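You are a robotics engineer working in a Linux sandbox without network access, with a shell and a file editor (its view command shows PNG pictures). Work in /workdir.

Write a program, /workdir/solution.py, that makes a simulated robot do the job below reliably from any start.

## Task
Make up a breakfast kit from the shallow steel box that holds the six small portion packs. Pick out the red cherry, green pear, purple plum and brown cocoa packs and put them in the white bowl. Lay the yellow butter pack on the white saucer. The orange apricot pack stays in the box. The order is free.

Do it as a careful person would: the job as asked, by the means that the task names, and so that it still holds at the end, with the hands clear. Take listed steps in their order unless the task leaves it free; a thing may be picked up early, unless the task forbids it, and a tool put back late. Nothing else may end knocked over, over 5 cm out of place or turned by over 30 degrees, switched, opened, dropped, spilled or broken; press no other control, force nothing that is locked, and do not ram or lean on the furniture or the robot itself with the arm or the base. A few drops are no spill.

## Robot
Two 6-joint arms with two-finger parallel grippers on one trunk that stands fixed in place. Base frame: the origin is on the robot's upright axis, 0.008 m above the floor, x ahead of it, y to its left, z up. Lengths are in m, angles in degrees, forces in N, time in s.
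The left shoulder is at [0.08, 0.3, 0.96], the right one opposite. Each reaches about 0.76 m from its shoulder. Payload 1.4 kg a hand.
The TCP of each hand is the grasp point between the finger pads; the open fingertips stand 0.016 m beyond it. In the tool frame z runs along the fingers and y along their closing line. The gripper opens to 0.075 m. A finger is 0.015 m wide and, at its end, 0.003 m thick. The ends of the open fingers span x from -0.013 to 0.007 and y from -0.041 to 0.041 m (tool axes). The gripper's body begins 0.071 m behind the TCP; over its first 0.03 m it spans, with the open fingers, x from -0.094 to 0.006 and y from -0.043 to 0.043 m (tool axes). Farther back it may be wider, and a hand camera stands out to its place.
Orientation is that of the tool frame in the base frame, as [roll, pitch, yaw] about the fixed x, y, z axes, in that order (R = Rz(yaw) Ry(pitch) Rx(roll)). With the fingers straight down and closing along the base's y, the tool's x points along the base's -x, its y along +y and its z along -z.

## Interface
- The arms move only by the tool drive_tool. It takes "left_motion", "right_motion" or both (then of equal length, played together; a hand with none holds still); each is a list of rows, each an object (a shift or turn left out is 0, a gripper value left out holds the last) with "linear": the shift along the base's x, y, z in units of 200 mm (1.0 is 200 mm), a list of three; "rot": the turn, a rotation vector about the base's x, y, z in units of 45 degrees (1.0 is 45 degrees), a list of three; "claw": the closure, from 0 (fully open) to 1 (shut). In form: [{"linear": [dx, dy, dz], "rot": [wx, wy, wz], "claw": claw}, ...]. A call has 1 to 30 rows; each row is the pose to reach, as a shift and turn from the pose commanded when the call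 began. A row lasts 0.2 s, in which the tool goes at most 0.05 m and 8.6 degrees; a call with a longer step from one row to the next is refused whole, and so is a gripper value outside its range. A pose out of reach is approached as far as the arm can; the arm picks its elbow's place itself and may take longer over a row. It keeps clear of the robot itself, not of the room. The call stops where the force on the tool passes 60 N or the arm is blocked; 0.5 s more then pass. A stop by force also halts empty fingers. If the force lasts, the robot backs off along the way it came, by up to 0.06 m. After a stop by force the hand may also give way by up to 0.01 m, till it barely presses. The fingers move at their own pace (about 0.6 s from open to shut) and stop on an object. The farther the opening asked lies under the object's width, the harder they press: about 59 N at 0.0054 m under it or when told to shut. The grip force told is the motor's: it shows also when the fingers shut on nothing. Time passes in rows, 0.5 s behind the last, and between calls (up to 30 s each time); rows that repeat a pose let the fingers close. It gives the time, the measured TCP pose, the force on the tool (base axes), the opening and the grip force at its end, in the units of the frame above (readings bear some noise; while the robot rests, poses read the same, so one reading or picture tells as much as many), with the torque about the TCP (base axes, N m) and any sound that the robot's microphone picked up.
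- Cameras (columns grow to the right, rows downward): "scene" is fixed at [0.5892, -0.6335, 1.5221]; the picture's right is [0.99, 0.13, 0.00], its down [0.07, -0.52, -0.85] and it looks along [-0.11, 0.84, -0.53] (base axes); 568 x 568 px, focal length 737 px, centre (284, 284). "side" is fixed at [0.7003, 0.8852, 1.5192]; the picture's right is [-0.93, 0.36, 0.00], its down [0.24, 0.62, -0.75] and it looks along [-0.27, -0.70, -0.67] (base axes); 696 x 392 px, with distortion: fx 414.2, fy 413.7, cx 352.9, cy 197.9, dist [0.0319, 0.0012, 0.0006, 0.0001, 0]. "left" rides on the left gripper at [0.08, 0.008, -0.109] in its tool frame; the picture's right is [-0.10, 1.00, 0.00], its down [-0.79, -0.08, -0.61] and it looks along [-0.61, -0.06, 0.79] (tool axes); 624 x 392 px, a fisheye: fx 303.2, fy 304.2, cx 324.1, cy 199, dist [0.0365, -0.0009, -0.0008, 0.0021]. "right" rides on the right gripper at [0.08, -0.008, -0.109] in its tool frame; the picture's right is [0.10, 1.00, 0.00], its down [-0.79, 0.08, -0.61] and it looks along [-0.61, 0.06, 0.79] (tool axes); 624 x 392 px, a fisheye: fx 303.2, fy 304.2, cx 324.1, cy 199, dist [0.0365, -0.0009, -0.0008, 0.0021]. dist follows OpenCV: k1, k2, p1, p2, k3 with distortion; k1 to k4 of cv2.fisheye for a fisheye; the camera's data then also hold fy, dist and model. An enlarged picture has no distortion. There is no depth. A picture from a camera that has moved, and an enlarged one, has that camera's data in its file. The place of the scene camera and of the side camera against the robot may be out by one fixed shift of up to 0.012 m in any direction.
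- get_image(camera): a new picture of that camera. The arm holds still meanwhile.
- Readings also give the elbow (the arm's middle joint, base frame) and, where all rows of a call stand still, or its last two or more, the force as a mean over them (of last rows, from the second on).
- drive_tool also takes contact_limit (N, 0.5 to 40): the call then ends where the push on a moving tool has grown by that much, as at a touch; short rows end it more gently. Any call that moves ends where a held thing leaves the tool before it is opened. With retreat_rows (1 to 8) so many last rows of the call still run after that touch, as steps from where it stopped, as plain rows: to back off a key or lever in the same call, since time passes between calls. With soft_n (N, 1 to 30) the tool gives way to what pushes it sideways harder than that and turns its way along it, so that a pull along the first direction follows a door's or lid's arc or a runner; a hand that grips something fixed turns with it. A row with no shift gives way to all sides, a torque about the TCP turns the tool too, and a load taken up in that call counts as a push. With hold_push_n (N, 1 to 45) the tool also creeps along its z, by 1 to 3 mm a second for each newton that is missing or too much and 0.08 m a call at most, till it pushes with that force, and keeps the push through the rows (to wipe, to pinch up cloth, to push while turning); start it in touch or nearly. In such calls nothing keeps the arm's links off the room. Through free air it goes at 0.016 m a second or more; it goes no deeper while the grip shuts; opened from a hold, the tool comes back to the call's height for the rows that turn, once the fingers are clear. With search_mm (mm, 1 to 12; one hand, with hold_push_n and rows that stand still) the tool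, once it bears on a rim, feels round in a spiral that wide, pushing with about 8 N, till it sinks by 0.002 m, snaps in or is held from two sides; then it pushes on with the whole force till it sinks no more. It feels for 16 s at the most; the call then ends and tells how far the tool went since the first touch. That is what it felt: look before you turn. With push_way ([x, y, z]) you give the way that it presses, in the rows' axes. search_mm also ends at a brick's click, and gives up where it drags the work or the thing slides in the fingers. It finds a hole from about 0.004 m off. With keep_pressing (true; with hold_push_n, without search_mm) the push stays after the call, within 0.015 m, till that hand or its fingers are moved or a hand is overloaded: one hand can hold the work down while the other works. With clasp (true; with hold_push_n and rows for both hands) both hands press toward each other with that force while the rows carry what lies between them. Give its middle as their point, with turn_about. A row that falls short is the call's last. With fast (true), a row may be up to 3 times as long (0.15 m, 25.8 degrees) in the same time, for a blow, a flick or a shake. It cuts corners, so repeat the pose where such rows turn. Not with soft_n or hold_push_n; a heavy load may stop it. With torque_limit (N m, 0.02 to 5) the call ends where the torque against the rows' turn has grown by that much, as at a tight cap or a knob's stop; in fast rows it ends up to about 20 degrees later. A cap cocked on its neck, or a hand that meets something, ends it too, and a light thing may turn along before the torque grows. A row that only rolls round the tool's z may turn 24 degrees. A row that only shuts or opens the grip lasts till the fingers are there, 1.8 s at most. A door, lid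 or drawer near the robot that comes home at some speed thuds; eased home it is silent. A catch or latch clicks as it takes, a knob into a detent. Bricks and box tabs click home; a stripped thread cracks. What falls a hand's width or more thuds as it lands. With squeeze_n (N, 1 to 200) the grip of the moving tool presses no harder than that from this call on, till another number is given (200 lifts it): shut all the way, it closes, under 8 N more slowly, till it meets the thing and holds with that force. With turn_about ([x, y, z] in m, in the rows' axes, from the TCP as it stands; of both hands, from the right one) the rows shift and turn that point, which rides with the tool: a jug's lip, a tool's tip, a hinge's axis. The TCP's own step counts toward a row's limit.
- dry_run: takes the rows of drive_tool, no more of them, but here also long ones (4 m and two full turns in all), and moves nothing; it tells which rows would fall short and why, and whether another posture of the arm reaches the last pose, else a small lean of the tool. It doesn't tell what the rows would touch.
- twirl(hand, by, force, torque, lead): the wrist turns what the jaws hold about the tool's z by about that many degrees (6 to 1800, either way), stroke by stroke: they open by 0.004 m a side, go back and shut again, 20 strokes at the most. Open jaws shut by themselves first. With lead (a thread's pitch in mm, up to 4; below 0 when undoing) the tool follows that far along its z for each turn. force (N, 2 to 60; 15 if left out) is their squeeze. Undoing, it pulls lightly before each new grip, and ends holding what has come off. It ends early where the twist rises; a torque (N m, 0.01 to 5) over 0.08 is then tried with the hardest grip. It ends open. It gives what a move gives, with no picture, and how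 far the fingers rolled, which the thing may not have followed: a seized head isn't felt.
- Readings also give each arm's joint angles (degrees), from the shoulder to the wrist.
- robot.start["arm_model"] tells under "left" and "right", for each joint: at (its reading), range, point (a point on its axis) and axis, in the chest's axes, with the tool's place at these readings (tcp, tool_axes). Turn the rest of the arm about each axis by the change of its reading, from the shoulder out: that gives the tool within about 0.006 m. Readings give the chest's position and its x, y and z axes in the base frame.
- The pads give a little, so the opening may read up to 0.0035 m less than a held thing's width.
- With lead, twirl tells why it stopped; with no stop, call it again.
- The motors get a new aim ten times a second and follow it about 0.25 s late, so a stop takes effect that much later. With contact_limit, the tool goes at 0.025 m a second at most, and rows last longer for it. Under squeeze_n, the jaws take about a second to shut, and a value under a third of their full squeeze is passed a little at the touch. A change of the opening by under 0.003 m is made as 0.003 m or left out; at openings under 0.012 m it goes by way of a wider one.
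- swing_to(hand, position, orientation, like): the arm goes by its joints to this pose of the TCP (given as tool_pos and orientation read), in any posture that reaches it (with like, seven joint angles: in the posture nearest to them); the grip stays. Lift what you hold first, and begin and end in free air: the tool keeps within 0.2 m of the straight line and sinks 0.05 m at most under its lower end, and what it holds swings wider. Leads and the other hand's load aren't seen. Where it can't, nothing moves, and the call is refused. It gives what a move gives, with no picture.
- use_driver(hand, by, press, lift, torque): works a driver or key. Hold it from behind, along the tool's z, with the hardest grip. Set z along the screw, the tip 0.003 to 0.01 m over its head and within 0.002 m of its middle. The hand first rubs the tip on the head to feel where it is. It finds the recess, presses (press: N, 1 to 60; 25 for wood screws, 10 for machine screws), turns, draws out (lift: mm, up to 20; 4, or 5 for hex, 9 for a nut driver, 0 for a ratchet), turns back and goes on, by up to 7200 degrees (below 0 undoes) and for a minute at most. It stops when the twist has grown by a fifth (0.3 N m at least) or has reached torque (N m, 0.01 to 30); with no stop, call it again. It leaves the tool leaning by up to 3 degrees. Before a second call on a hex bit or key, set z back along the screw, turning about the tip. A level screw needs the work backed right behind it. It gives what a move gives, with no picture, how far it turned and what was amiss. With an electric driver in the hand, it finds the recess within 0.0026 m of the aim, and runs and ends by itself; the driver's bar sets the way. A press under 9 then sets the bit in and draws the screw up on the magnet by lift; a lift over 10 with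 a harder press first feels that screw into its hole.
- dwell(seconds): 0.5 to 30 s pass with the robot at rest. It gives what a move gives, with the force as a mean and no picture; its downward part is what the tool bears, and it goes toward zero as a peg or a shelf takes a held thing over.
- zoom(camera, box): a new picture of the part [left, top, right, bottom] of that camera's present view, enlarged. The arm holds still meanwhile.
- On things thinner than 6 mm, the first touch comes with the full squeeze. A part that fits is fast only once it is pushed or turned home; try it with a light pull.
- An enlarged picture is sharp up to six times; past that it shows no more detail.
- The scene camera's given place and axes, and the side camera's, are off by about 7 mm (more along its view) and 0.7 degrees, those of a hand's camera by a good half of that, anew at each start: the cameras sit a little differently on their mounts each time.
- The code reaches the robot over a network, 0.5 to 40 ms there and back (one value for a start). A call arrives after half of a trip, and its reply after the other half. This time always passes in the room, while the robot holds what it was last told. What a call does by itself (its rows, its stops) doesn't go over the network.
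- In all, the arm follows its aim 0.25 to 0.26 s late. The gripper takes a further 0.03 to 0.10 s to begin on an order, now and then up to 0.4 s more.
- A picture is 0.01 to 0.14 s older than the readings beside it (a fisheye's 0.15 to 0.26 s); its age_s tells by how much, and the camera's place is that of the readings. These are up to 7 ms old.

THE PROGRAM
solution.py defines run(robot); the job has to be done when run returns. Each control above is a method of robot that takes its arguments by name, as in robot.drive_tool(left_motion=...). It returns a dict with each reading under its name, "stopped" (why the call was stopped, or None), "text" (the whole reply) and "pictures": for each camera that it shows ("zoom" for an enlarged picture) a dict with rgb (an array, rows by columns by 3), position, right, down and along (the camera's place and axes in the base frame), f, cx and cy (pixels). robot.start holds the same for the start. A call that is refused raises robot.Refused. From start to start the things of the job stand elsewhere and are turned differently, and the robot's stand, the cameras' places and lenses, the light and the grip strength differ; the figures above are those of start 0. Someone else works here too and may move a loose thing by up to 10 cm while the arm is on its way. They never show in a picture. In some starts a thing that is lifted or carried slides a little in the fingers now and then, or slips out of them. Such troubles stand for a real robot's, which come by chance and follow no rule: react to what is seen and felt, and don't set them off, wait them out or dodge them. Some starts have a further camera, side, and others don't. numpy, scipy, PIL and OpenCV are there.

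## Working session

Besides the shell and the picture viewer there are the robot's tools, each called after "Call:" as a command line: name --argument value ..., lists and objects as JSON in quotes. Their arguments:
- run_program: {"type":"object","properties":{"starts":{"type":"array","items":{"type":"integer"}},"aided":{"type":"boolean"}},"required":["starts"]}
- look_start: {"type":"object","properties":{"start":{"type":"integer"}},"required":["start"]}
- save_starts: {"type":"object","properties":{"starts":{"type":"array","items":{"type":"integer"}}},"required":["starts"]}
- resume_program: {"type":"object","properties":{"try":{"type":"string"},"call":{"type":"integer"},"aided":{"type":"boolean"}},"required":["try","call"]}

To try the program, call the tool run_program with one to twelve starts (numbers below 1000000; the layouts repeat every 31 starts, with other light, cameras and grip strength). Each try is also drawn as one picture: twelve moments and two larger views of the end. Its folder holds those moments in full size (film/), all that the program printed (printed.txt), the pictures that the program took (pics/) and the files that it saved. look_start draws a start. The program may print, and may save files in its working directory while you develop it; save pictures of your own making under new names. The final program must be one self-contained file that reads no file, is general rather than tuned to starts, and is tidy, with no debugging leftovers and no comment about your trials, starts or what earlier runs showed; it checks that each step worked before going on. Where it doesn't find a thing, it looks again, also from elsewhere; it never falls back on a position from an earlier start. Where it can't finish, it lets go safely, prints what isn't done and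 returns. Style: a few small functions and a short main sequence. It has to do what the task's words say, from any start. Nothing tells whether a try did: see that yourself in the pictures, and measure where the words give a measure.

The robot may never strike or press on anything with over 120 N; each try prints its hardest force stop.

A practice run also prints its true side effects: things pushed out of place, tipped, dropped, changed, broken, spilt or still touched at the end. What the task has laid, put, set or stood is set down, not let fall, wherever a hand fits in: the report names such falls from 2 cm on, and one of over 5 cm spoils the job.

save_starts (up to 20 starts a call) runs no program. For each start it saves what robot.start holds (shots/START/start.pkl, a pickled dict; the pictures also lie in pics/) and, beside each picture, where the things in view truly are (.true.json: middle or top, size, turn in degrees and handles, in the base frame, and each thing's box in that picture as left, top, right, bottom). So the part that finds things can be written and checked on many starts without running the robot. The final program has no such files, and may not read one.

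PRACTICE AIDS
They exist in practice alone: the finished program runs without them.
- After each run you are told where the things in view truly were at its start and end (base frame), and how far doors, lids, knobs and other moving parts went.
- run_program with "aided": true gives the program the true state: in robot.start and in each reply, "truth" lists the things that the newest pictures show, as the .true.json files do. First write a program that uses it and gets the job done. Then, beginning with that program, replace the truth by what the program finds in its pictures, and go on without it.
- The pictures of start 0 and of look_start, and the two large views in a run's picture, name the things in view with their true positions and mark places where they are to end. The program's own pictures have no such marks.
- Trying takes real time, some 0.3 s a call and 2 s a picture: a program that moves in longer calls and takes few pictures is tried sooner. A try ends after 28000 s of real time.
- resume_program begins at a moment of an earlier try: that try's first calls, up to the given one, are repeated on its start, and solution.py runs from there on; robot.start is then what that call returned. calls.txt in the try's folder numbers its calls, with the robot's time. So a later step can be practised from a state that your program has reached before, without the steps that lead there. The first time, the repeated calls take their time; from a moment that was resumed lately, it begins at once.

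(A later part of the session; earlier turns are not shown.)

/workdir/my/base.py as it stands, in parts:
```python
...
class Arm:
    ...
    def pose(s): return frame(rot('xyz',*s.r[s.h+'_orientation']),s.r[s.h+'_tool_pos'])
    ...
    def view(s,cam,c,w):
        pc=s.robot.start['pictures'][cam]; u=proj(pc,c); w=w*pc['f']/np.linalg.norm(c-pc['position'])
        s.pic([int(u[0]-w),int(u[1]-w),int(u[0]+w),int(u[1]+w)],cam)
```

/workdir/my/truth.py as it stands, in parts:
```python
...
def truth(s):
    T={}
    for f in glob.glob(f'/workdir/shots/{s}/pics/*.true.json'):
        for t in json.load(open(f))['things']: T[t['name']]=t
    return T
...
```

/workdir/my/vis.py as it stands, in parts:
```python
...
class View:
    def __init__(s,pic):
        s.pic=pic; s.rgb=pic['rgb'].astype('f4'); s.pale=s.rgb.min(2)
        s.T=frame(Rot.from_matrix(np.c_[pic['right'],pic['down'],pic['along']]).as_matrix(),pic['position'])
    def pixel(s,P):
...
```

```bash
cd /workdir; df -h /workdir | tail -1; cat > my/core.py <<'E'
"""Breakfast kit: four portion packs go into the bowl, the butter pack onto the saucer.

The fixed cameras give a first map of packs, box and dishes. The hand camera measures each thing
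again just before it is used, and the printed lids also show how the hand truly stands.
"""
import base64
import zlib

import cv2
import numpy as np
from scipy.signal import fftconvolve
from scipy.spatial.transform import Rotation

JOB = {"cherry": "bowl", "pear": "bowl", "plum": "bowl", "cocoa": "bowl", "butter": "saucer"}
INK = {"cherry": (0.74, 0.19, 0.25), "pear": (0.54, 0.67, 0.25), "plum": (0.40, 0.21, 0.44),
       "cocoa": (0.39, 0.26, 0.20), "butter": (0.84, 0.67, 0.16), "apricot": (0.97, 0.61, 0.15)}
# The print on the six lids, one bit a pixel, in the order of INK.
PRINT = (
@PRINT@)
LID = dict(zip(INK, np.unpackbits(np.frombuffer(zlib.decompress(base64.b64decode(PRINT)), "u1"))
               .reshape(6, 72, 96).astype("f4")))

# Usual sizes in metres; the pictures give the actual ones.
PACK = np.array([0.0443, 0.0333, 0.0145])
BOX, BOX_RIM, BOX_FLOOR = np.array([0.265, 0.162, 0.030]), 0.0095, 0.004
DISH_RADIUS = {"bowl": 0.069, "saucer": 0.0655}
DISH_HEIGHT = {"bowl": 0.057, "saucer": 0.019}
DISH_FLAT = {"bowl": 0.42, "saucer": 0.55}
DISH_FLOOR = 0.005

UPPER_ARM, FOREARM, WRIST, FOREARM_BEND = 0.264, 0.2523, 0.074, 13.76
WRIST_TO_TCP = np.array([0.0441, 0, 0.1663])
FINGERTIP = np.array([0.005, 0, 0.016])
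LEVEL_TOOL = np.array([[0, 0, 1.0], [0, 1, 0], [-1, 0, 0]])
FULL_GAP, SQUEEZE = 0.075, 6
TRAVEL_HEIGHT = 0.08
UP = np.array([0, 0, 1.0])


class Setback(Exception):
    """A step didn't work out; the pack has to be looked for and taken anew."""


def trace(*a): pass

# ---------------------------------------------------------------- geometry

def rot(axes, *degrees):
    angles = np.stack(np.broadcast_arrays(*degrees), -1)
    turns = Rotation.from_euler(axes, angles.reshape(-1, len(axes)), degrees=True)
    return turns.as_matrix().reshape(angles.shape[:-1] + (3, 3))


def frame(R=np.eye(3), p=(0, 0, 0)):
    T = np.eye(4)
    T[:3, :3], T[:3, 3] = R, p
    return T


def apply(T, points):
    return points @ T[:3, :3].T + T[:3, 3]


def rotvec(R):
    return Rotation.from_matrix(R).as_rotvec(degrees=True)


def turn(vector):
    return Rotation.from_rotvec(vector, degrees=True).as_matrix()


def heading(vector):
    return np.degrees(np.arctan2(vector[..., 1], vector[..., 0]))


def way(degrees):
    return rot("Z", degrees)[..., 0]


def tool_axes(azimuth, tilt, roll=0):
    """Fingers leaning from straight down toward the azimuth, with the camera behind them."""
    return rot("ZYX", azimuth, 90 - tilt, roll) @ LEVEL_TOOL


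def combinations(*ranges):
    return [a.ravel() for a in np.meshgrid(*ranges, indexing="ij")]


def block(size, counts=(3, 3, 2)):
    return np.stack(combinations(*[np.linspace(-s / 2, s / 2, n) for s, n in zip(size, counts)]), -1)


def grid(columns, rows, step):
    x, y = np.meshgrid(np.arange(columns) - (columns - 1) / 2, (rows - 1) / 2 - np.arange(rows))
    return np.stack([x, y, 0 * x], -1) * step


def blur(image, sigma):
    return cv2.GaussianBlur(image, (0, 0), sigma)


def finger_thickness(from_tip):
    return np.interp(from_tip, [0, 0.027, 0.069], [0.003, 0.008, 0.026])


def hand_points(gap):
    """Points on fingers, body and camera, in the tool frame."""
    near, far = np.r_[0:0.04:0.005, 0.04:0.08:0.008], np.r_[0:0.04:0.01]
    finger = FINGERTIP + [0, gap / 2, 0] + np.r_[
        np.c_[0 * near, finger_thickness(near), -near],
        np.c_[-0.011 - 0.85 * far, 0.003 + 0.1 * far, -far], [[0, 0, 0], [-0.011, 0, 0]]]
    body = block([0.11, 0.1, 0.04], (2, 5, 3)) + [-0.044, 0, -0.08]
    stick = np.linspace([0.015, 0, -0.11], [0.075, 0, -0.11], 7)
    camera = block([0.03, 0.044, 0.03], (3, 3, 3)) @ rot("Y", -37.7).T + [0.0885, 0, -0.12]
    return np.r_[finger, finger * [1, -1, 1], body, stick, camera]


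# ---------------------------------------------------------------- pictures

class View:
    """A picture with the pose of its camera."""

    def __init__(self, picture):
        self.lens = picture
        self.rgb = picture["rgb"].astype("f4")
        self.pale = self.rgb.min(2)
        axes = np.c_[picture["right"], picture["down"], picture["along"]]
        self.pose = frame(Rotation.from_matrix(axes).as_matrix(), picture["position"])

    @property
    def eye(self):
        return self.pose[:3, 3]

    def pixel(self, points):
        lens, d = self.lens, (points - self.eye) @ self.pose[:3, :3]
        off_axis = np.hypot(d[..., 0], d[..., 1]) + 1e-9
        if lens.get("model") == "fisheye":
            r, terms = np.arctan2(off_axis, d[..., 2]), lens["dist"][::-1]
        else:
            r, terms = off_axis / np.maximum(d[..., 2], 1e-3), lens.get("dist", [0, 0])[1::-1]
        r = r * np.polyval([*terms, 1], r * r)
        focal = [lens["f"], lens.get("fy", lens["f"])]
        return d[..., :2] * (r / off_axis)[..., None] * focal + [lens["cx"], lens["cy"]]

    def sample(self, image, points):
        at = np.clip(self.pixel(points) - 0.5, -9999, 9999).astype("f4")
        return cv2.remap(image, at[..., 0], at[..., 1], cv2.INTER_LINEAR, borderMode=cv2.BORDER_REPLICATE)

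    def shows(self, points):
        at = self.pixel(points)
        return ((at > 0) & (at < self.rgb.shape[1::-1])).all(-1)

    def box_around(self, centre, radius):
        at = self.pixel(centre + radius * way(np.arange(0, 360, 20)))
        return np.clip([at.min(0), at.max(0)], 0, self.rgb.shape[1::-1]).astype(int).ravel().tolist()


def fit_lid(view, name, lid, scale):
    """Refines a lid's pose till its print matches the picture; gives the pose and the match."""
    step, guess = PACK[0] * scale / 96, lid
    points, bits = grid(96, 72, step)[2:-2, 2:-2], LID[name][2:-2, 2:-2]
    prior = np.diag([0, 0, 10, 3, 3, 0, 0, 0, 0, 0])
    for sigma in np.repeat([5, 3, 2, 1.3], 3):
        seen, model = blur(view.sample(view.pale, apply(lid, points)), sigma), blur(bits, sigma)
        light = np.stack([model, 1 + 0 * model, model * points[..., 0], model * points[..., 1]], -1).reshape(-1, 4)
        weight = np.ones(model.size)
        for _ in range(2):
            shade = np.linalg.lstsq(light * weight[:, None], seen.ravel() * weight, rcond=None)[0]
            gain = max(shade[0], 5)
            miss = (seen.ravel() - light @ shade) / gain
            weight = 1 / np.hypot(1, miss / 0.15)
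        down, right = np.gradient((seen / gain + model) / 2, step)
        ray = points - apply(np.linalg.inv(lid), view.eye)
        slope = np.stack([right, -down, (down * ray[..., 1] - right * ray[..., 0]) / ray[..., 2]], -1)
        effect = np.c_[slope.reshape(-1, 3), np.cross(points, slope).reshape(-1, 3), light] * weight[:, None]
        drift = np.linalg.inv(guess) @ lid
        drift = np.r_[drift[:3, 3], np.radians(rotvec(drift[:3, :3])), np.zeros(4)]
        change = np.linalg.lstsq(np.r_[effect, prior], -np.r_[miss * weight, prior @ drift], rcond=None)[0]
        lid = lid @ frame(turn(np.degrees(change[3:6])), change[:3])
    word = np.s_[6:38, 4:-4]
    return lid, cv2.matchTemplate(seen[word], model[word], cv2.TM_CCOEFF_NORMED).item()


def find_lids(view, names, centre, reach, scale=1.0):
    """Poses of those lids that lie about level within reach of the centre."""
    step = PACK[0] * scale / 32
    size = int(2 * reach / step) + 40
    top = blur(view.sample(view.pale, centre + grid(size, size, step)), 0.8)
    top += 3 * (np.indices(top.shape).sum(0) % 2)
    prints = {n: blur(cv2.resize(LID[n], (32, 24), interpolation=cv2.INTER_AREA), 0.8)[1:-1, 1:-1] for n in names}
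    hits, middle = {n: [] for n in names}, (size - 1) / 2
    for yaw in range(0, 360, 10):
        turned = cv2.warpAffine(top, cv2.getRotationMatrix2D((middle, middle), -yaw, 1), top.shape)
        for name, small in prints.items():
            _, match, _, (i, j) = cv2.minMaxLoc(cv2.matchTemplate(turned, small, cv2.TM_CCOEFF_NORMED))
            spot = np.array([i + 14.5 - middle, middle - j - 10.5, 0]) * step
            hits[name].append((match, frame(rot("Z", yaw), centre + rot("Z", yaw) @ spot)))
    found = {}
    for name in names:
        for _, guess in sorted(hits[name], key=lambda hit: -hit[0])[:3]:
            lid, match = fit_lid(view, name, guess, scale)
            trace("lid", name, _, match, lid[:3, 3], rotvec(lid[:3, :3] @ guess[:3, :3].T))
            if match > 0.75 and lid[2, 2] > 0.5:
                found[name] = lid
                break
    return found


def ink_map(view, name, points):
    """How much each point has the pack's colour, from 0 to 1."""
    colour = view.sample(blur(view.rgb, 0.8), points) + 4
    colour /= np.median(colour[view.shows(points)], 0)
    tint = colour / colour.sum(-1, keepdims=True) - 1 / 3
    ink = np.divide(INK[name], sum(INK[name])) - 1 / 3
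    along = tint @ ink / (ink @ ink)
    across = np.linalg.norm(tint - along[..., None] * ink, axis=-1) / np.linalg.norm(ink)
    return (np.clip(2.5 * along - 0.75, 0, 1) * np.exp(-(across / 0.3) ** 2) * view.shows(points)).astype("f4")


def peaks(response, points, count, apart):
    response = response.copy()
    for _ in range(count):
        best = np.unravel_index(response.argmax(), response.shape)
        yield response[best], points[best]
        response[np.linalg.norm(points - points[best], axis=-1) < apart] = -np.inf


def outline_response(view, points, outlines):
    """For each outline (x + iy of its points, and their normals), how well edges follow it everywhere."""
    step = points[0, 1, 0] - points[0, 0, 0]
    down, right = np.gradient(blur(np.log(view.sample(view.rgb, points) + 10), 0.9), axis=(0, 1))
    edges = ((right - 1j * down) ** 2).sum(-1)
    edges = edges / (np.abs(edges) + 0.001) * view.shows(points)
    for line, normal in outlines:
        half = int(np.abs(line).max() / step) + 1
        kernel = np.zeros((2 * half + 1,) * 2, complex)
        at = half + np.rint([line.imag / step, -line.real / step]).astype(int)
        np.add.at(kernel, tuple(at), np.conj(normal) ** 2 / len(line))
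        yield fftconvolve(edges, kernel, "same").real


def find_box(view, centre):
    """Pose of the box's rim near the centre, and how clearly it shows."""
    line, normal = [], []
    for inset in (0, BOX_RIM):
        x, y = BOX[:2] / 2 - inset
        for out, far, half in ((1, x, y), (-1, x, y), (1j, y, x), (-1j, y, x)):
            run_along = np.arange(0.012 - half, half - 0.012, 0.001)
            line += list(out * (far + 1j * run_along))
            normal += [out] * len(run_along)
    points, yaws = centre + grid(360, 360, 0.0012), np.arange(0, 180, 1.0)
    outlines = [(np.multiply(line, z), np.multiply(normal, z)) for z in np.exp(1j * np.radians(yaws))]
    hits = [next(peaks(r, points, 1, 0)) for r in outline_response(view, points, outlines)]
    best = np.argmax([match for match, _ in hits])
    return frame(rot("Z", yaws[best]), hits[best][1]), hits[best][0]


def find_circles(view, centre, reach, radii, count):
    size = int(2 * (reach + max(radii)) / 0.003)
    points, ring = centre + grid(size, size, 0.003), np.exp(2j * np.pi * np.arange(150) / 150)
    response = np.max(list(outline_response(view, points, [(r * ring, ring) for r in radii])), 0)
    return [spot for match, spot in peaks(response, points, count, 0.03) if match > 0.2]


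def fit_rim(view, centre, radius):
    """Fits the coloured line on a white dish's rim: (kind, centre, radius, share seen) or None."""
    angle = np.arange(0, 360, 3.0)
    out, a = way(angle), np.radians(angle)
    terms = np.c_[np.cos(a), np.sin(a), 1 + 0 * a, np.cos(2 * a), np.sin(2 * a)]
    shape, pale = np.array([0, 0, radius, 0, 0]), np.log(view.pale + 10)
    for width in (0.014, 0.009, 0.005, 0.003):
        radii = (terms @ shape)[:, None] + np.arange(-width, width, 0.0004)
        ring = centre + out[:, None] * radii[..., None]
        drop = view.sample(pale, ring - 0.001 * out[:, None]) - view.sample(pale, ring + 0.001 * out[:, None])
        first = (drop / np.maximum(drop.max(1, keepdims=True), 0.15)).clip(0, 0.5) - np.linspace(0, 0.1, drop.shape[1])
        at = np.arange(len(a)), first.argmax(1)
        edge, clear = radii[at], (drop[at] > 0.07) & view.shows(ring[at])
        for spread in (0.004, 0.002, 0.001, 0.001):
            weight = clear / (1 + ((terms @ shape - edge) / max(spread, width / 5)) ** 2)
            shape = np.linalg.lstsq(np.r_[terms * weight[:, None], np.diag([0, 0, 0.2, 1, 1])],
                                    np.r_[edge * weight, 0, 0, 0.2 * radius, 0, 0], rcond=None)[0]
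    good = clear & (np.abs(terms @ shape - edge) < 0.0015)
    if good.mean() < 0.3:
        return None
    line, inside = (view.sample(view.rgb, (centre + out * (edge + d)[:, None])[None, good])[0] + 5
                    for d in (0.0013, -0.003))
    warmth = np.mean(np.log(line / inside) @ [1, 0, -1])
    trace("rim", centre + [*shape[:2], 0], shape[2:] * 1000, good.mean(), warmth, np.median(inside, 0))
    if abs(warmth) < 0.08:
        return None
    return "bowl" if warmth > 0 else "saucer", centre + [*shape[:2], 0], shape[2], good.mean()
E
cat > my/build.py <<'E'
import sys,textwrap
p=open('/workdir/my/labels.txt').read()
P='\n'.join(f'    "{l}"' for l in textwrap.wrap(p,105))
s=''.join(open('/workdir/my/'+f).read() for f in sys.argv[2:]).replace('@PRINT@',P)
open(sys.argv[1],'w').write(s)
E
python3 my/build.py my/lib.py core.py; cat > my/t5.py <<'E'
import sys;sys.path.insert(0,'my')
import lib,pickle,time;from lib import *;from truth import truth
np.set_printoptions(precision=3,suppress=True,linewidth=200)
for s in range(40):
  d=pickle.load(open(f'shots/{s}/start.pkl','rb'));T=truth(s)
  for cam in ('scene','side'):
    v=View(d['pictures'][cam]);out=f'{s} {cam} ';t=time.time()
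    C=find_circles(v,np.array([0.6,0.1,0.89]),0.75,np.arange(0.06,0.081,0.003),6)
    for n in ('cereal bowl','saucer'):
        c=np.array([*T[n]['centre'][:2],T[n]['foot_top_z'][1]]); c=v.eye+(c-v.eye)*(0.89-v.eye[2])/(c[2]-v.eye[2])
        e=[np.linalg.norm(c-x) for x in C]; i=np.argmin(e); r=fit_rim(v,C[i],0.068)
        out+=f'| {n[:4]} rank {i} err {e[i]*1000:.0f} '+(f'{r[0]} {r[3]:.2f}' if r else 'none')+('' if v.shows(c) else ' OUT')
    out+=' false '+str([r[0] for x in C[2:] if (r:=fit_rim(v,x,0.068))])
    G=np.array([0.6,0.1,0.88])+grid(250,500,0.003);m=blur(ink_map(v,'pear',G),4)-blur(ink_map(v,'pear',G),10)
    pk=list(peaks(m,G,4,0.05));e=[np.linalg.norm((p-T['pear portion']['centre'])[:2]) for _,p in pk];i=np.argmin(e)
    print(out,'| pear',i,round(e[i]*1000),np.array([p[0] for p in pk[:2]]))
E
time python3 my/t5.py
```

```text
/dev/vda        252G  1.7G   80G   3% /
0 scene | cere rank 1 err 25 none| sauc rank 0 err 11 saucer 1.00 false [] | pear 0 19 [0.231 0.057]
0 side | cere rank 1 err 10 none| sauc rank 0 err 17 none false [] | pear 0 37 [0.357 0.039]
1 scene | cere rank 0 err 11 none| sauc rank 1 err 6 saucer 0.82 false ['bowl'] | pear 1 18 [0.114 0.109]
1 side | cere rank 0 err 9 none| sauc rank 1 err 8 none false ['bowl'] | pear 0 17 [0.304 0.042]
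2 scene | cere rank 1 err 3 bowl 0.81| sauc rank 0 err 8 none false [] | pear 0 11 [0.308 0.027]
2 side | cere rank 1 err 10 none| sauc rank 0 err 10 none false [] | pear 0 28 [0.2   0.131]
3 scene | cere rank 1 err 10 bowl 0.87| sauc rank 0 err 7 none false [] | pear 0 11 [0.305 0.019]
3 side | cere rank 0 err 12 none| sauc rank 1 err 14 none false [] | pear 0 23 [0.222 0.049]
4 scene | cere rank 0 err 5 none| sauc rank 1 err 4 none false ['bowl'] | pear 0 19 [0.384 0.031]
4 side | cere rank 1 err 3 none| sauc rank 0 err 1 none false [] | pear 0 16 [0.121 0.107]
5 scene | cere rank 0 err 14 none| sauc rank 1 err 9 saucer 1.00 false ['bowl'] | pear 0 13 [0.254 0.129]
5 side | cere rank 1 err 6 none| sauc rank 0 err 5 none false ['bowl'] | pear 0 15 [0.283 0.065]
6 scene | cere rank 0 err 10 none| sauc rank 1 err 8 none false [] | pear 0 7 [0.194 0.034]
6 side | cere rank 1 err 13 none| sauc rank 0 err 5 none false [] | pear 0 16 [0.375 0.053]
7 scene | cere rank 0 err 16 none| sauc rank 1 err 20 none false ['bowl'] | pear 0 29 [0.385 0.042]
7 side | cere rank 1 err 16 none| sauc rank 0 err 9 none false [] | pear 0 8 [0.171 0.098]
8 scene | cere rank 1 err 19 bowl 0.94| sauc rank 0 err 22 saucer 0.96 false ['saucer'] | pear 0 9 [0.175 0.036]
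8 side | cere rank 1 err 18 none| sauc rank 0 err 23 none false [] | pear 0 23 [0.238 0.031]
9 scene | cere rank 0 err 19 none| sauc rank 1 err 28 none false ['bowl'] | pear 0 30 [0.319 0.031]
9 side | cere rank 0 err 15 none| sauc rank 3 err 16 none false [] | pear 0 25 [0.125 0.096]
10 scene | cere rank 1 err 22 bowl 0.95| sauc rank 0 err 25 none false [] | pear 0 31 [0.171 0.045]
10 side | cere rank 0 err 6 none| sauc rank 1 err 5 none false [] | pear 0 19 [0.31 0.07]
11 scene | cere rank 1 err 12 bowl 0.89| sauc rank 0 err 12 saucer 1.00 false ['saucer'] | pear 0 8 [0.189 0.018]
11 side | cere rank 1 err 6 none| sauc rank 0 err 4 none false [] | pear 0 4 [0.128 0.117]
12 scene | cere rank 0 err 16 none| sauc rank 1 err 15 none false ['bowl'] | pear 0 23 [0.279 0.06 ]
12 side | cere rank 1 err 16 none| sauc rank 0 err 11 none false ['bowl', 'bowl'] | pear 3 24 [0.165 0.097]
13 scene | cere rank 0 err 27 none| sauc rank 1 err 32 saucer 0.81 false [] | pear 0 35 [0.3   0.051]
13 side | cere rank 0 err 11 none| sauc rank 1 err 14 none false [] | pear 0 14 [0.173 0.089]
14 scene | cere rank 1 err 13 none| sauc rank 0 err 17 none false [] | pear 0 18 [0.288 0.015]
14 side | cere rank 1 err 2 none| sauc rank 0 err 2 none false ['bowl'] | pear 0 15 [0.256 0.067]
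15 scene | cere rank 0 err 12 none| sauc rank 1 err 9 saucer 1.00 false ['bowl', 'bowl'] | pear 0 31 [0.195 0.074]
15 side | cere rank 0 err 14 none| sauc rank 1 err 22 none false [] | pear 0 40 [0.271 0.043]
16 scene | cere rank 0 err 14 none| sauc rank 1 err 22 none false [] | pear 0 26 [0.264 0.033]
16 side | cere rank 1 err 12 none| sauc rank 0 err 10 none false [] | pear 0 9 [0.386 0.056]
17 scene | cere rank 1 err 4 none| sauc rank 0 err 3 saucer 0.98 false [] | pear 0 7 [0.354 0.052]
17 side | cere rank 1 err 2 none| sauc rank 0 err 2 none false [] | pear 0 24 [0.259 0.092]
18 scene | cere rank 1 err 16 none| sauc rank 0 err 9 saucer 1.00 false [] | pear 0 18 [0.162 0.099]
18 side | cere rank 0 err 9 none| sauc rank 1 err 7 none false [] | pear 0 13 [0.333 0.027]
19 scene | cere rank 0 err 8 none| sauc rank 1 err 11 none false [] | pear 0 16 [0.252 0.035]
19 side | cere rank 1 err 15 none| sauc rank 0 err 18 none false ['bowl'] | pear 0 2 [0.179 0.117]
20 scene | cere rank 0 err 6 none| sauc rank 1 err 3 none false [] | pear 0 23 [0.108 0.074]
20 side | cere rank 1 err 15 none| sauc rank 0 err 10 none false [] | pear 0 15 [0.329 0.058]
21 scene | cere rank 1 err 6 none| sauc rank 0 err 5 saucer 1.00 false [] | pear 2 23 [0.147 0.131]
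21 side | cere rank 0 err 5 none| sauc rank 1 err 7 none false [] | pear 0 14 [0.349 0.049]
22 scene | cere rank 1 err 3 bowl 0.89| sauc rank 0 err 7 none false [] | pear 0 12 [0.299 0.03 ]
22 side | cere rank 0 err 20 none| sauc rank 1 err 21 none false [] | pear 0 21 [0.194 0.07 ]
23 scene | cere rank 0 err 6 none| sauc rank 1 err 4 none false [] | pear 0 17 [0.291 0.014]
23 side | cere rank 1 err 12 none| sauc rank 0 err 8 none false [] | pear 0 35 [0.116 0.106]
24 scene | cere rank 0 err 19 none| sauc rank 1 err 25 none false [] | pear 0 33 [0.27  0.053]
24 side | cere rank 1 err 42 none| sauc rank 0 err 26 none false [] | pear 3 11 [0.134 0.049]
25 scene | cere rank 1 err 7 bowl 0.78| sauc rank 0 err 4 saucer 0.99 false ['bowl'] | pear 0 33 [0.132 0.104]
25 side | cere rank 1 err 17 none| sauc rank 0 err 8 none false [] | pear 0 16 [0.177 0.105]
26 scene | cere rank 0 err 15 none| sauc rank 1 err 26 none false [] | pear 0 22 [0.288 0.048]
26 side | cere rank 1 err 11 none| sauc rank 0 err 8 none false [] | pear 0 22 [0.273 0.131]
27 scene | cere rank 0 err 12 none| sauc rank 1 err 11 none false [] | pear 0 12 [0.212 0.036]
27 side | cere rank 1 err 15 bowl 0.88| sauc rank 0 err 8 none false [] | pear 0 23 [0.179 0.054]
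28 scene | cere rank 0 err 14 none| sauc rank 1 err 20 none false [] | pear 0 27 [0.308 0.046]
28 side | cere rank 1 err 11 none| sauc rank 0 err 8 none false [] | pear 1 20 [0.124 0.118]
29 scene | cere rank 0 err 31 none| sauc rank 1 err 24 saucer 1.00 false [] | pear 0 53 [0.136 0.115]
29 side | cere rank 0 err 9 none| sauc rank 1 err 11 none false [] | pear 0 19 [0.361 0.034]
30 scene | cere rank 0 err 10 none| sauc rank 1 err 10 none false ['bowl'] | pear 0 27 [0.323 0.031]
30 side | cere rank 0 err 4 none| sauc rank 1 err 6 none false [] | pear 0 10 [0.125 0.051]
31 scene | cere rank 0 err 17 none| sauc rank 1 err 22 none false [] | pear 0 21 [0.248 0.03 ]
31 side | cere rank 1 err 10 bowl 0.86| sauc rank 0 err 13 none false ['bowl'] | pear 0 19 [0.436 0.055]
32 scene | cere rank 1 err 14 none| sauc rank 0 err 10 saucer 0.96 false [] | pear 0 8 [0.132 0.114]
32 side | cere rank 1 err 20 none| sauc rank 0 err 20 none false [] | pear 0 30 [0.297 0.055]
33 scene | cere rank 1 err 7 none| sauc rank 0 err 4 saucer 0.98 false ['bowl', 'bowl'] | pear 0 11 [0.193 0.128]
33 side | cere rank 1 err 8 none| sauc rank 0 err 10 none false [] | pear 0 11 [0.283 0.029]
34 scene | cere rank 0 err 14 none| sauc rank 1 err 19 none false [] | pear 0 26 [0.283 0.052]
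34 side | cere rank 0 err 11 none| sauc rank 1 err 12 none false [] | pear 0 13 [0.249 0.077]
35 scene | cere rank 0 err 12 none| sauc rank 1 err 8 none false [] | pear 0 16 [0.155 0.091]
35 side | cere rank 0 err 0 none| sauc rank 1 err 5 none false ['bowl'] | pear 0 13 [0.292 0.093]
36 scene | cere rank 0 err 13 none| sauc rank 1 err 12 saucer 1.00 false ['bowl'] | pear 0 19 [0.155 0.082]
36 side | cere rank 0 err 13 none| sauc rank 1 err 19 none false ['bowl'] | pear 0 32 [0.309 0.086]
37 scene | cere rank 0 err 9 none| sauc rank 1 err 16 none false ['bowl'] | pear 0 15 [0.369 0.045]
37 side | cere rank 0 err 11 none| sauc rank 1 err 9 none false [] | pear 0 21 [0.265 0.06 ]
38 scene | cere rank 1 err 23 none| sauc rank 0 err 17 saucer 1.00 false [] | pear 0 17 [0.211 0.129]
38 side | cere rank 1 err 3 bowl 0.65| sauc rank 0 err 5 none false [] | pear 0 10 [0.258 0.063]
39 scene | cere rank 1 err 9 none| sauc rank 0 err 11 saucer 0.99 false [] | pear 0 14 [0.309 0.033]
39 side | cere rank 1 err 7 none| sauc rank 0 err 7 saucer 1.00 false [] | pear 0 24 [0.191 0.104]
real	0m19.934s
user	0m19.367s
sys	0m0.813s
```

```bash
cd /workdir && ls . my runs && cat my/core.py
```

```text
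.:
my
pics
runs
shots
solution.py
start0

my:
a.png
b.png
base.py
build.py
core.py
e2.py
e3.py
kin.py
labels.txt
lib.py
m0.png
m1.png
m2.png
mont.py
plan.py
t1.py
t2.py
t3.py
t4.py
t5.py
tmpl.pkl
tmpl.py
tmpl2.py
truth.py
vis.py

runs:
003_start0
004_start0
005_start0
006_start19
"""Breakfast kit: four portion packs go into the bowl, the butter pack onto the saucer.

The fixed cameras give a first map of packs, box and dishes. The hand camera measures each thing
again just before it is used, and the printed lids also show how the hand truly stands.
"""
import base64
import zlib

import cv2
import numpy as np
from scipy.signal import fftconvolve
from scipy.spatial.transform import Rotation

JOB = {"cherry": "bowl", "pear": "bowl", "plum": "bowl", "cocoa": "bowl", "butter": "saucer"}
INK = {"cherry": (0.74, 0.19, 0.25), "pear": (0.54, 0.67, 0.25), "plum": (0.40, 0.21, 0.44),
       "cocoa": (0.39, 0.26, 0.20), "butter": (0.84, 0.67, 0.16), "apricot": (0.97, 0.61, 0.15)}
# The print on the six lids, one bit a pixel, in the order of INK.
PRINT = (
@PRINT@)
LID = dict(zip(INK, np.unpackbits(np.frombuffer(zlib.decompress(base64.b64decode(PRINT)), "u1"))
               .reshape(6, 72, 96).astype("f4")))

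# Usual sizes in metres; the pictures give the actual ones.
PACK = np.array([0.0443, 0.0333, 0.0145])
BOX, BOX_RIM, BOX_FLOOR = np.array([0.265, 0.162, 0.030]), 0.0095, 0.004
DISH_RADIUS = {"bowl": 0.069, "saucer": 0.0655}
DISH_HEIGHT = {"bowl": 0.057, "saucer": 0.019}
DISH_FLAT = {"bowl": 0.42, "saucer": 0.55}
DISH_FLOOR = 0.005

UPPER_ARM, FOREARM, WRIST, FOREARM_BEND = 0.264, 0.2523, 0.074, 13.76
WRIST_TO_TCP = np.array([0.0441, 0, 0.1663])
FINGERTIP = np.array([0.005, 0, 0.016])
LEVEL_TOOL = np.array([[0, 0, 1.0], [0, 1, 0], [-1, 0, 0]])
FULL_GAP, SQUEEZE = 0.075, 6
TRAVEL_HEIGHT = 0.08
UP = np.array([0, 0, 1.0])


class Setback(Exception):
    """A step didn't work out; the pack has to be looked for and taken anew."""


def trace(*a): pass

# ---------------------------------------------------------------- geometry

def rot(axes, *degrees):
    angles = np.stack(np.broadcast_arrays(*degrees), -1)
    turns = Rotation.from_euler(axes, angles.reshape(-1, len(axes)), degrees=True)
    return turns.as_matrix().reshape(angles.shape[:-1] + (3, 3))


def frame(R=np.eye(3), p=(0, 0, 0)):
    T = np.eye(4)
    T[:3, :3], T[:3, 3] = R, p
    return T


def apply(T, points):
    return points @ T[:3, :3].T + T[:3, 3]


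def rotvec(R):
    return Rotation.from_matrix(R).as_rotvec(degrees=True)


def turn(vector):
    return Rotation.from_rotvec(vector, degrees=True).as_matrix()


def heading(vector):
    return np.degrees(np.arctan2(vector[..., 1], vector[..., 0]))


def way(degrees):
    return rot("Z", degrees)[..., 0]


def tool_axes(azimuth, tilt, roll=0):
    """Fingers leaning from straight down toward the azimuth, with the camera behind them."""
    return rot("ZYX", azimuth, 90 - tilt, roll) @ LEVEL_TOOL


def combinations(*ranges):
    return [a.ravel() for a in np.meshgrid(*ranges, indexing="ij")]


def block(size, counts=(3, 3, 2)):
    return np.stack(combinations(*[np.linspace(-s / 2, s / 2, n) for s, n in zip(size, counts)]), -1)


def grid(columns, rows, step):
    x, y = np.meshgrid(np.arange(columns) - (columns - 1) / 2, (rows - 1) / 2 - np.arange(rows))
    return np.stack([x, y, 0 * x], -1) * step


def blur(image, sigma):
    return cv2.GaussianBlur(image, (0, 0), sigma)


def finger_thickness(from_tip):
    return np.interp(from_tip, [0, 0.027, 0.069], [0.003, 0.008, 0.026])


def hand_points(gap):
    """Points on fingers, body and camera, in the tool frame."""
    near, far = np.r_[0:0.04:0.005, 0.04:0.08:0.008], np.r_[0:0.04:0.01]
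    finger = FINGERTIP + [0, gap / 2, 0] + np.r_[
        np.c_[0 * near, finger_thickness(near), -near],
        np.c_[-0.011 - 0.85 * far, 0.003 + 0.1 * far, -far], [[0, 0, 0], [-0.011, 0, 0]]]
    body = block([0.11, 0.1, 0.04], (2, 5, 3)) + [-0.044, 0, -0.08]
    stick = np.linspace([0.015, 0, -0.11], [0.075, 0, -0.11], 7)
    camera = block([0.03, 0.044, 0.03], (3, 3, 3)) @ rot("Y", -37.7).T + [0.0885, 0, -0.12]
    return np.r_[finger, finger * [1, -1, 1], body, stick, camera]


# ---------------------------------------------------------------- pictures

class View:
    """A picture with the pose of its camera."""

    def __init__(self, picture):
        self.lens = picture
        self.rgb = picture["rgb"].astype("f4")
        self.pale = self.rgb.min(2)
        axes = np.c_[picture["right"], picture["down"], picture["along"]]
        self.pose = frame(Rotation.from_matrix(axes).as_matrix(), picture["position"])

    @property
    def eye(self):
        return self.pose[:3, 3]

    def pixel(self, points):
        lens, d = self.lens, (points - self.eye) @ self.pose[:3, :3]
        off_axis = np.hypot(d[..., 0], d[..., 1]) + 1e-9
        if lens.get("model") == "fisheye":
            r, terms = np.arctan2(off_axis, d[..., 2]), lens["dist"][::-1]
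        else:
            r, terms = off_axis / np.maximum(d[..., 2], 1e-3), lens.get("dist", [0, 0])[1::-1]
        r = r * np.polyval([*terms, 1], r * r)
        focal = [lens["f"], lens.get("fy", lens["f"])]
        return d[..., :2] * (r / off_axis)[..., None] * focal + [lens["cx"], lens["cy"]]

    def sample(self, image, points):
        at = np.clip(self.pixel(points) - 0.5, -9999, 9999).astype("f4")
        return cv2.remap(image, at[..., 0], at[..., 1], cv2.INTER_LINEAR, borderMode=cv2.BORDER_REPLICATE)

    def shows(self, points):
        at = self.pixel(points)
        return ((at > 0) & (at < self.rgb.shape[1::-1])).all(-1)

    def box_around(self, centre, radius):
        at = self.pixel(centre + radius * way(np.arange(0, 360, 20)))
        return np.clip([at.min(0), at.max(0)], 0, self.rgb.shape[1::-1]).astype(int).ravel().tolist()


def fit_lid(view, name, lid, scale):
    """Refines a lid's pose till its print matches the picture; gives the pose and the match."""
    step, guess = PACK[0] * scale / 96, lid
    points, bits = grid(96, 72, step)[2:-2, 2:-2], LID[name][2:-2, 2:-2]
    prior = np.diag([0, 0, 10, 3, 3, 0, 0, 0, 0, 0])
    for sigma in np.repeat([5, 3, 2, 1.3], 3):
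        seen, model = blur(view.sample(view.pale, apply(lid, points)), sigma), blur(bits, sigma)
        light = np.stack([model, 1 + 0 * model, model * points[..., 0], model * points[..., 1]], -1).reshape(-1, 4)
        weight = np.ones(model.size)
        for _ in range(2):
            shade = np.linalg.lstsq(light * weight[:, None], seen.ravel() * weight, rcond=None)[0]
            gain = max(shade[0], 5)
            miss = (seen.ravel() - light @ shade) / gain
            weight = 1 / np.hypot(1, miss / 0.15)
        down, right = np.gradient((seen / gain + model) / 2, step)
        ray = points - apply(np.linalg.inv(lid), view.eye)
        slope = np.stack([right, -down, (down * ray[..., 1] - right * ray[..., 0]) / ray[..., 2]], -1)
        effect = np.c_[slope.reshape(-1, 3), np.cross(points, slope).reshape(-1, 3), light] * weight[:, None]
        drift = np.linalg.inv(guess) @ lid
        drift = np.r_[drift[:3, 3], np.radians(rotvec(drift[:3, :3])), np.zeros(4)]
        change = np.linalg.lstsq(np.r_[effect, prior], -np.r_[miss * weight, prior @ drift], rcond=None)[0]
        lid = lid @ frame(turn(np.degrees(change[3:6])), change[:3])
    word = np.s_[6:38, 4:-4]
    return lid, cv2.matchTemplate(seen[word], model[word], cv2.TM_CCOEFF_NORMED).item()


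def find_lids(view, names, centre, reach, scale=1.0):
    """Poses of those lids that lie about level within reach of the centre."""
    step = PACK[0] * scale / 32
    size = int(2 * reach / step) + 40
    top = blur(view.sample(view.pale, centre + grid(size, size, step)), 0.8)
    top += 3 * (np.indices(top.shape).sum(0) % 2)
    prints = {n: blur(cv2.resize(LID[n], (32, 24), interpolation=cv2.INTER_AREA), 0.8)[1:-1, 1:-1] for n in names}
    hits, middle = {n: [] for n in names}, (size - 1) / 2
    for yaw in range(0, 360, 10):
        turned = cv2.warpAffine(top, cv2.getRotationMatrix2D((middle, middle), -yaw, 1), top.shape)
        for name, small in prints.items():
            _, match, _, (i, j) = cv2.minMaxLoc(cv2.matchTemplate(turned, small, cv2.TM_CCOEFF_NORMED))
            spot = np.array([i + 14.5 - middle, middle - j - 10.5, 0]) * step
            hits[name].append((match, frame(rot("Z", yaw), centre + rot("Z", yaw) @ spot)))
    found = {}
    for name in names:
        for _, guess in sorted(hits[name], key=lambda hit: -hit[0])[:3]:
            lid, match = fit_lid(view, name, guess, scale)
            trace("lid", name, _, match, lid[:3, 3], rotvec(lid[:3, :3] @ guess[:3, :3].T))
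            if match > 0.75 and lid[2, 2] > 0.5:
                found[name] = lid
                break
    return found


def ink_map(view, name, points):
    """How much each point has the pack's colour, from 0 to 1."""
    colour = view.sample(blur(view.rgb, 0.8), points) + 4
    colour /= np.median(colour[view.shows(points)], 0)
    tint = colour / colour.sum(-1, keepdims=True) - 1 / 3
    ink = np.divide(INK[name], sum(INK[name])) - 1 / 3
    along = tint @ ink / (ink @ ink)
    across = np.linalg.norm(tint - along[..., None] * ink, axis=-1) / np.linalg.norm(ink)
    return (np.clip(2.5 * along - 0.75, 0, 1) * np.exp(-(across / 0.3) ** 2) * view.shows(points)).astype("f4")


def peaks(response, points, count, apart):
    response = response.copy()
    for _ in range(count):
        best = np.unravel_index(response.argmax(), response.shape)
        yield response[best], points[best]
        response[np.linalg.norm(points - points[best], axis=-1) < apart] = -np.inf


def outline_response(view, points, outlines):
    """For each outline (x + iy of its points, and their normals), how well edges follow it everywhere."""
    step = points[0, 1, 0] - points[0, 0, 0]
    down, right = np.gradient(blur(np.log(view.sample(view.rgb, points) + 10), 0.9), axis=(0, 1))
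    edges = ((right - 1j * down) ** 2).sum(-1)
    edges = edges / (np.abs(edges) + 0.001) * view.shows(points)
    for line, normal in outlines:
        half = int(np.abs(line).max() / step) + 1
        kernel = np.zeros((2 * half + 1,) * 2, complex)
        at = half + np.rint([line.imag / step, -line.real / step]).astype(int)
        np.add.at(kernel, tuple(at), np.conj(normal) ** 2 / len(line))
        yield fftconvolve(edges, kernel, "same").real


def find_box(view, centre):
    """Pose of the box's rim near the centre, and how clearly it shows."""
    line, normal = [], []
    for inset in (0, BOX_RIM):
        x, y = BOX[:2] / 2 - inset
        for out, far, half in ((1, x, y), (-1, x, y), (1j, y, x), (-1j, y, x)):
            run_along = np.arange(0.012 - half, half - 0.012, 0.001)
            line += list(out * (far + 1j * run_along))
            normal += [out] * len(run_along)
    points, yaws = centre + grid(360, 360, 0.0012), np.arange(0, 180, 1.0)
    outlines = [(np.multiply(line, z), np.multiply(normal, z)) for z in np.exp(1j * np.radians(yaws))]
    hits = [next(peaks(r, points, 1, 0)) for r in outline_response(view, points, outlines)]
    best = np.argmax([match for match, _ in hits])
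    return frame(rot("Z", yaws[best]), hits[best][1]), hits[best][0]


def find_circles(view, centre, reach, radii, count):
    size = int(2 * (reach + max(radii)) / 0.003)
    points, ring = centre + grid(size, size, 0.003), np.exp(2j * np.pi * np.arange(150) / 150)
    response = np.max(list(outline_response(view, points, [(r * ring, ring) for r in radii])), 0)
    return [spot for match, spot in peaks(response, points, count, 0.03) if match > 0.2]


def fit_rim(view, centre, radius):
    """Fits the coloured line on a white dish's rim: (kind, centre, radius, share seen) or None."""
    angle = np.arange(0, 360, 3.0)
    out, a = way(angle), np.radians(angle)
    terms = np.c_[np.cos(a), np.sin(a), 1 + 0 * a, np.cos(2 * a), np.sin(2 * a)]
    shape, pale = np.array([0, 0, radius, 0, 0]), np.log(view.pale + 10)
    for width in (0.014, 0.009, 0.005, 0.003):
        radii = (terms @ shape)[:, None] + np.arange(-width, width, 0.0004)
        ring = centre + out[:, None] * radii[..., None]
        drop = view.sample(pale, ring - 0.001 * out[:, None]) - view.sample(pale, ring + 0.001 * out[:, None])
        first = (drop / np.maximum(drop.max(1, keepdims=True), 0.15)).clip(0, 0.5) - np.linspace(0, 0.1, drop.shape[1])
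        at = np.arange(len(a)), first.argmax(1)
        edge, clear = radii[at], (drop[at] > 0.07) & view.shows(ring[at])
        for spread in (0.004, 0.002, 0.001, 0.001):
            weight = clear / (1 + ((terms @ shape - edge) / max(spread, width / 5)) ** 2)
            shape = np.linalg.lstsq(np.r_[terms * weight[:, None], np.diag([0, 0, 0.2, 1, 1])],
                                    np.r_[edge * weight, 0, 0, 0.2 * radius, 0, 0], rcond=None)[0]
    good = clear & (np.abs(terms @ shape - edge) < 0.0015)
    if good.mean() < 0.3:
        return None
    line, inside = (view.sample(view.rgb, (centre + out * (edge + d)[:, None])[None, good])[0] + 5
                    for d in (0.0013, -0.003))
    warmth = np.mean(np.log(line / inside) @ [1, 0, -1])
    trace("rim", centre + [*shape[:2], 0], shape[2:] * 1000, good.mean(), warmth, np.median(inside, 0))
    if abs(warmth) < 0.08:
        return None
    return "bowl" if warmth > 0 else "saucer", centre + [*shape[:2], 0], shape[2], good.mean()
```

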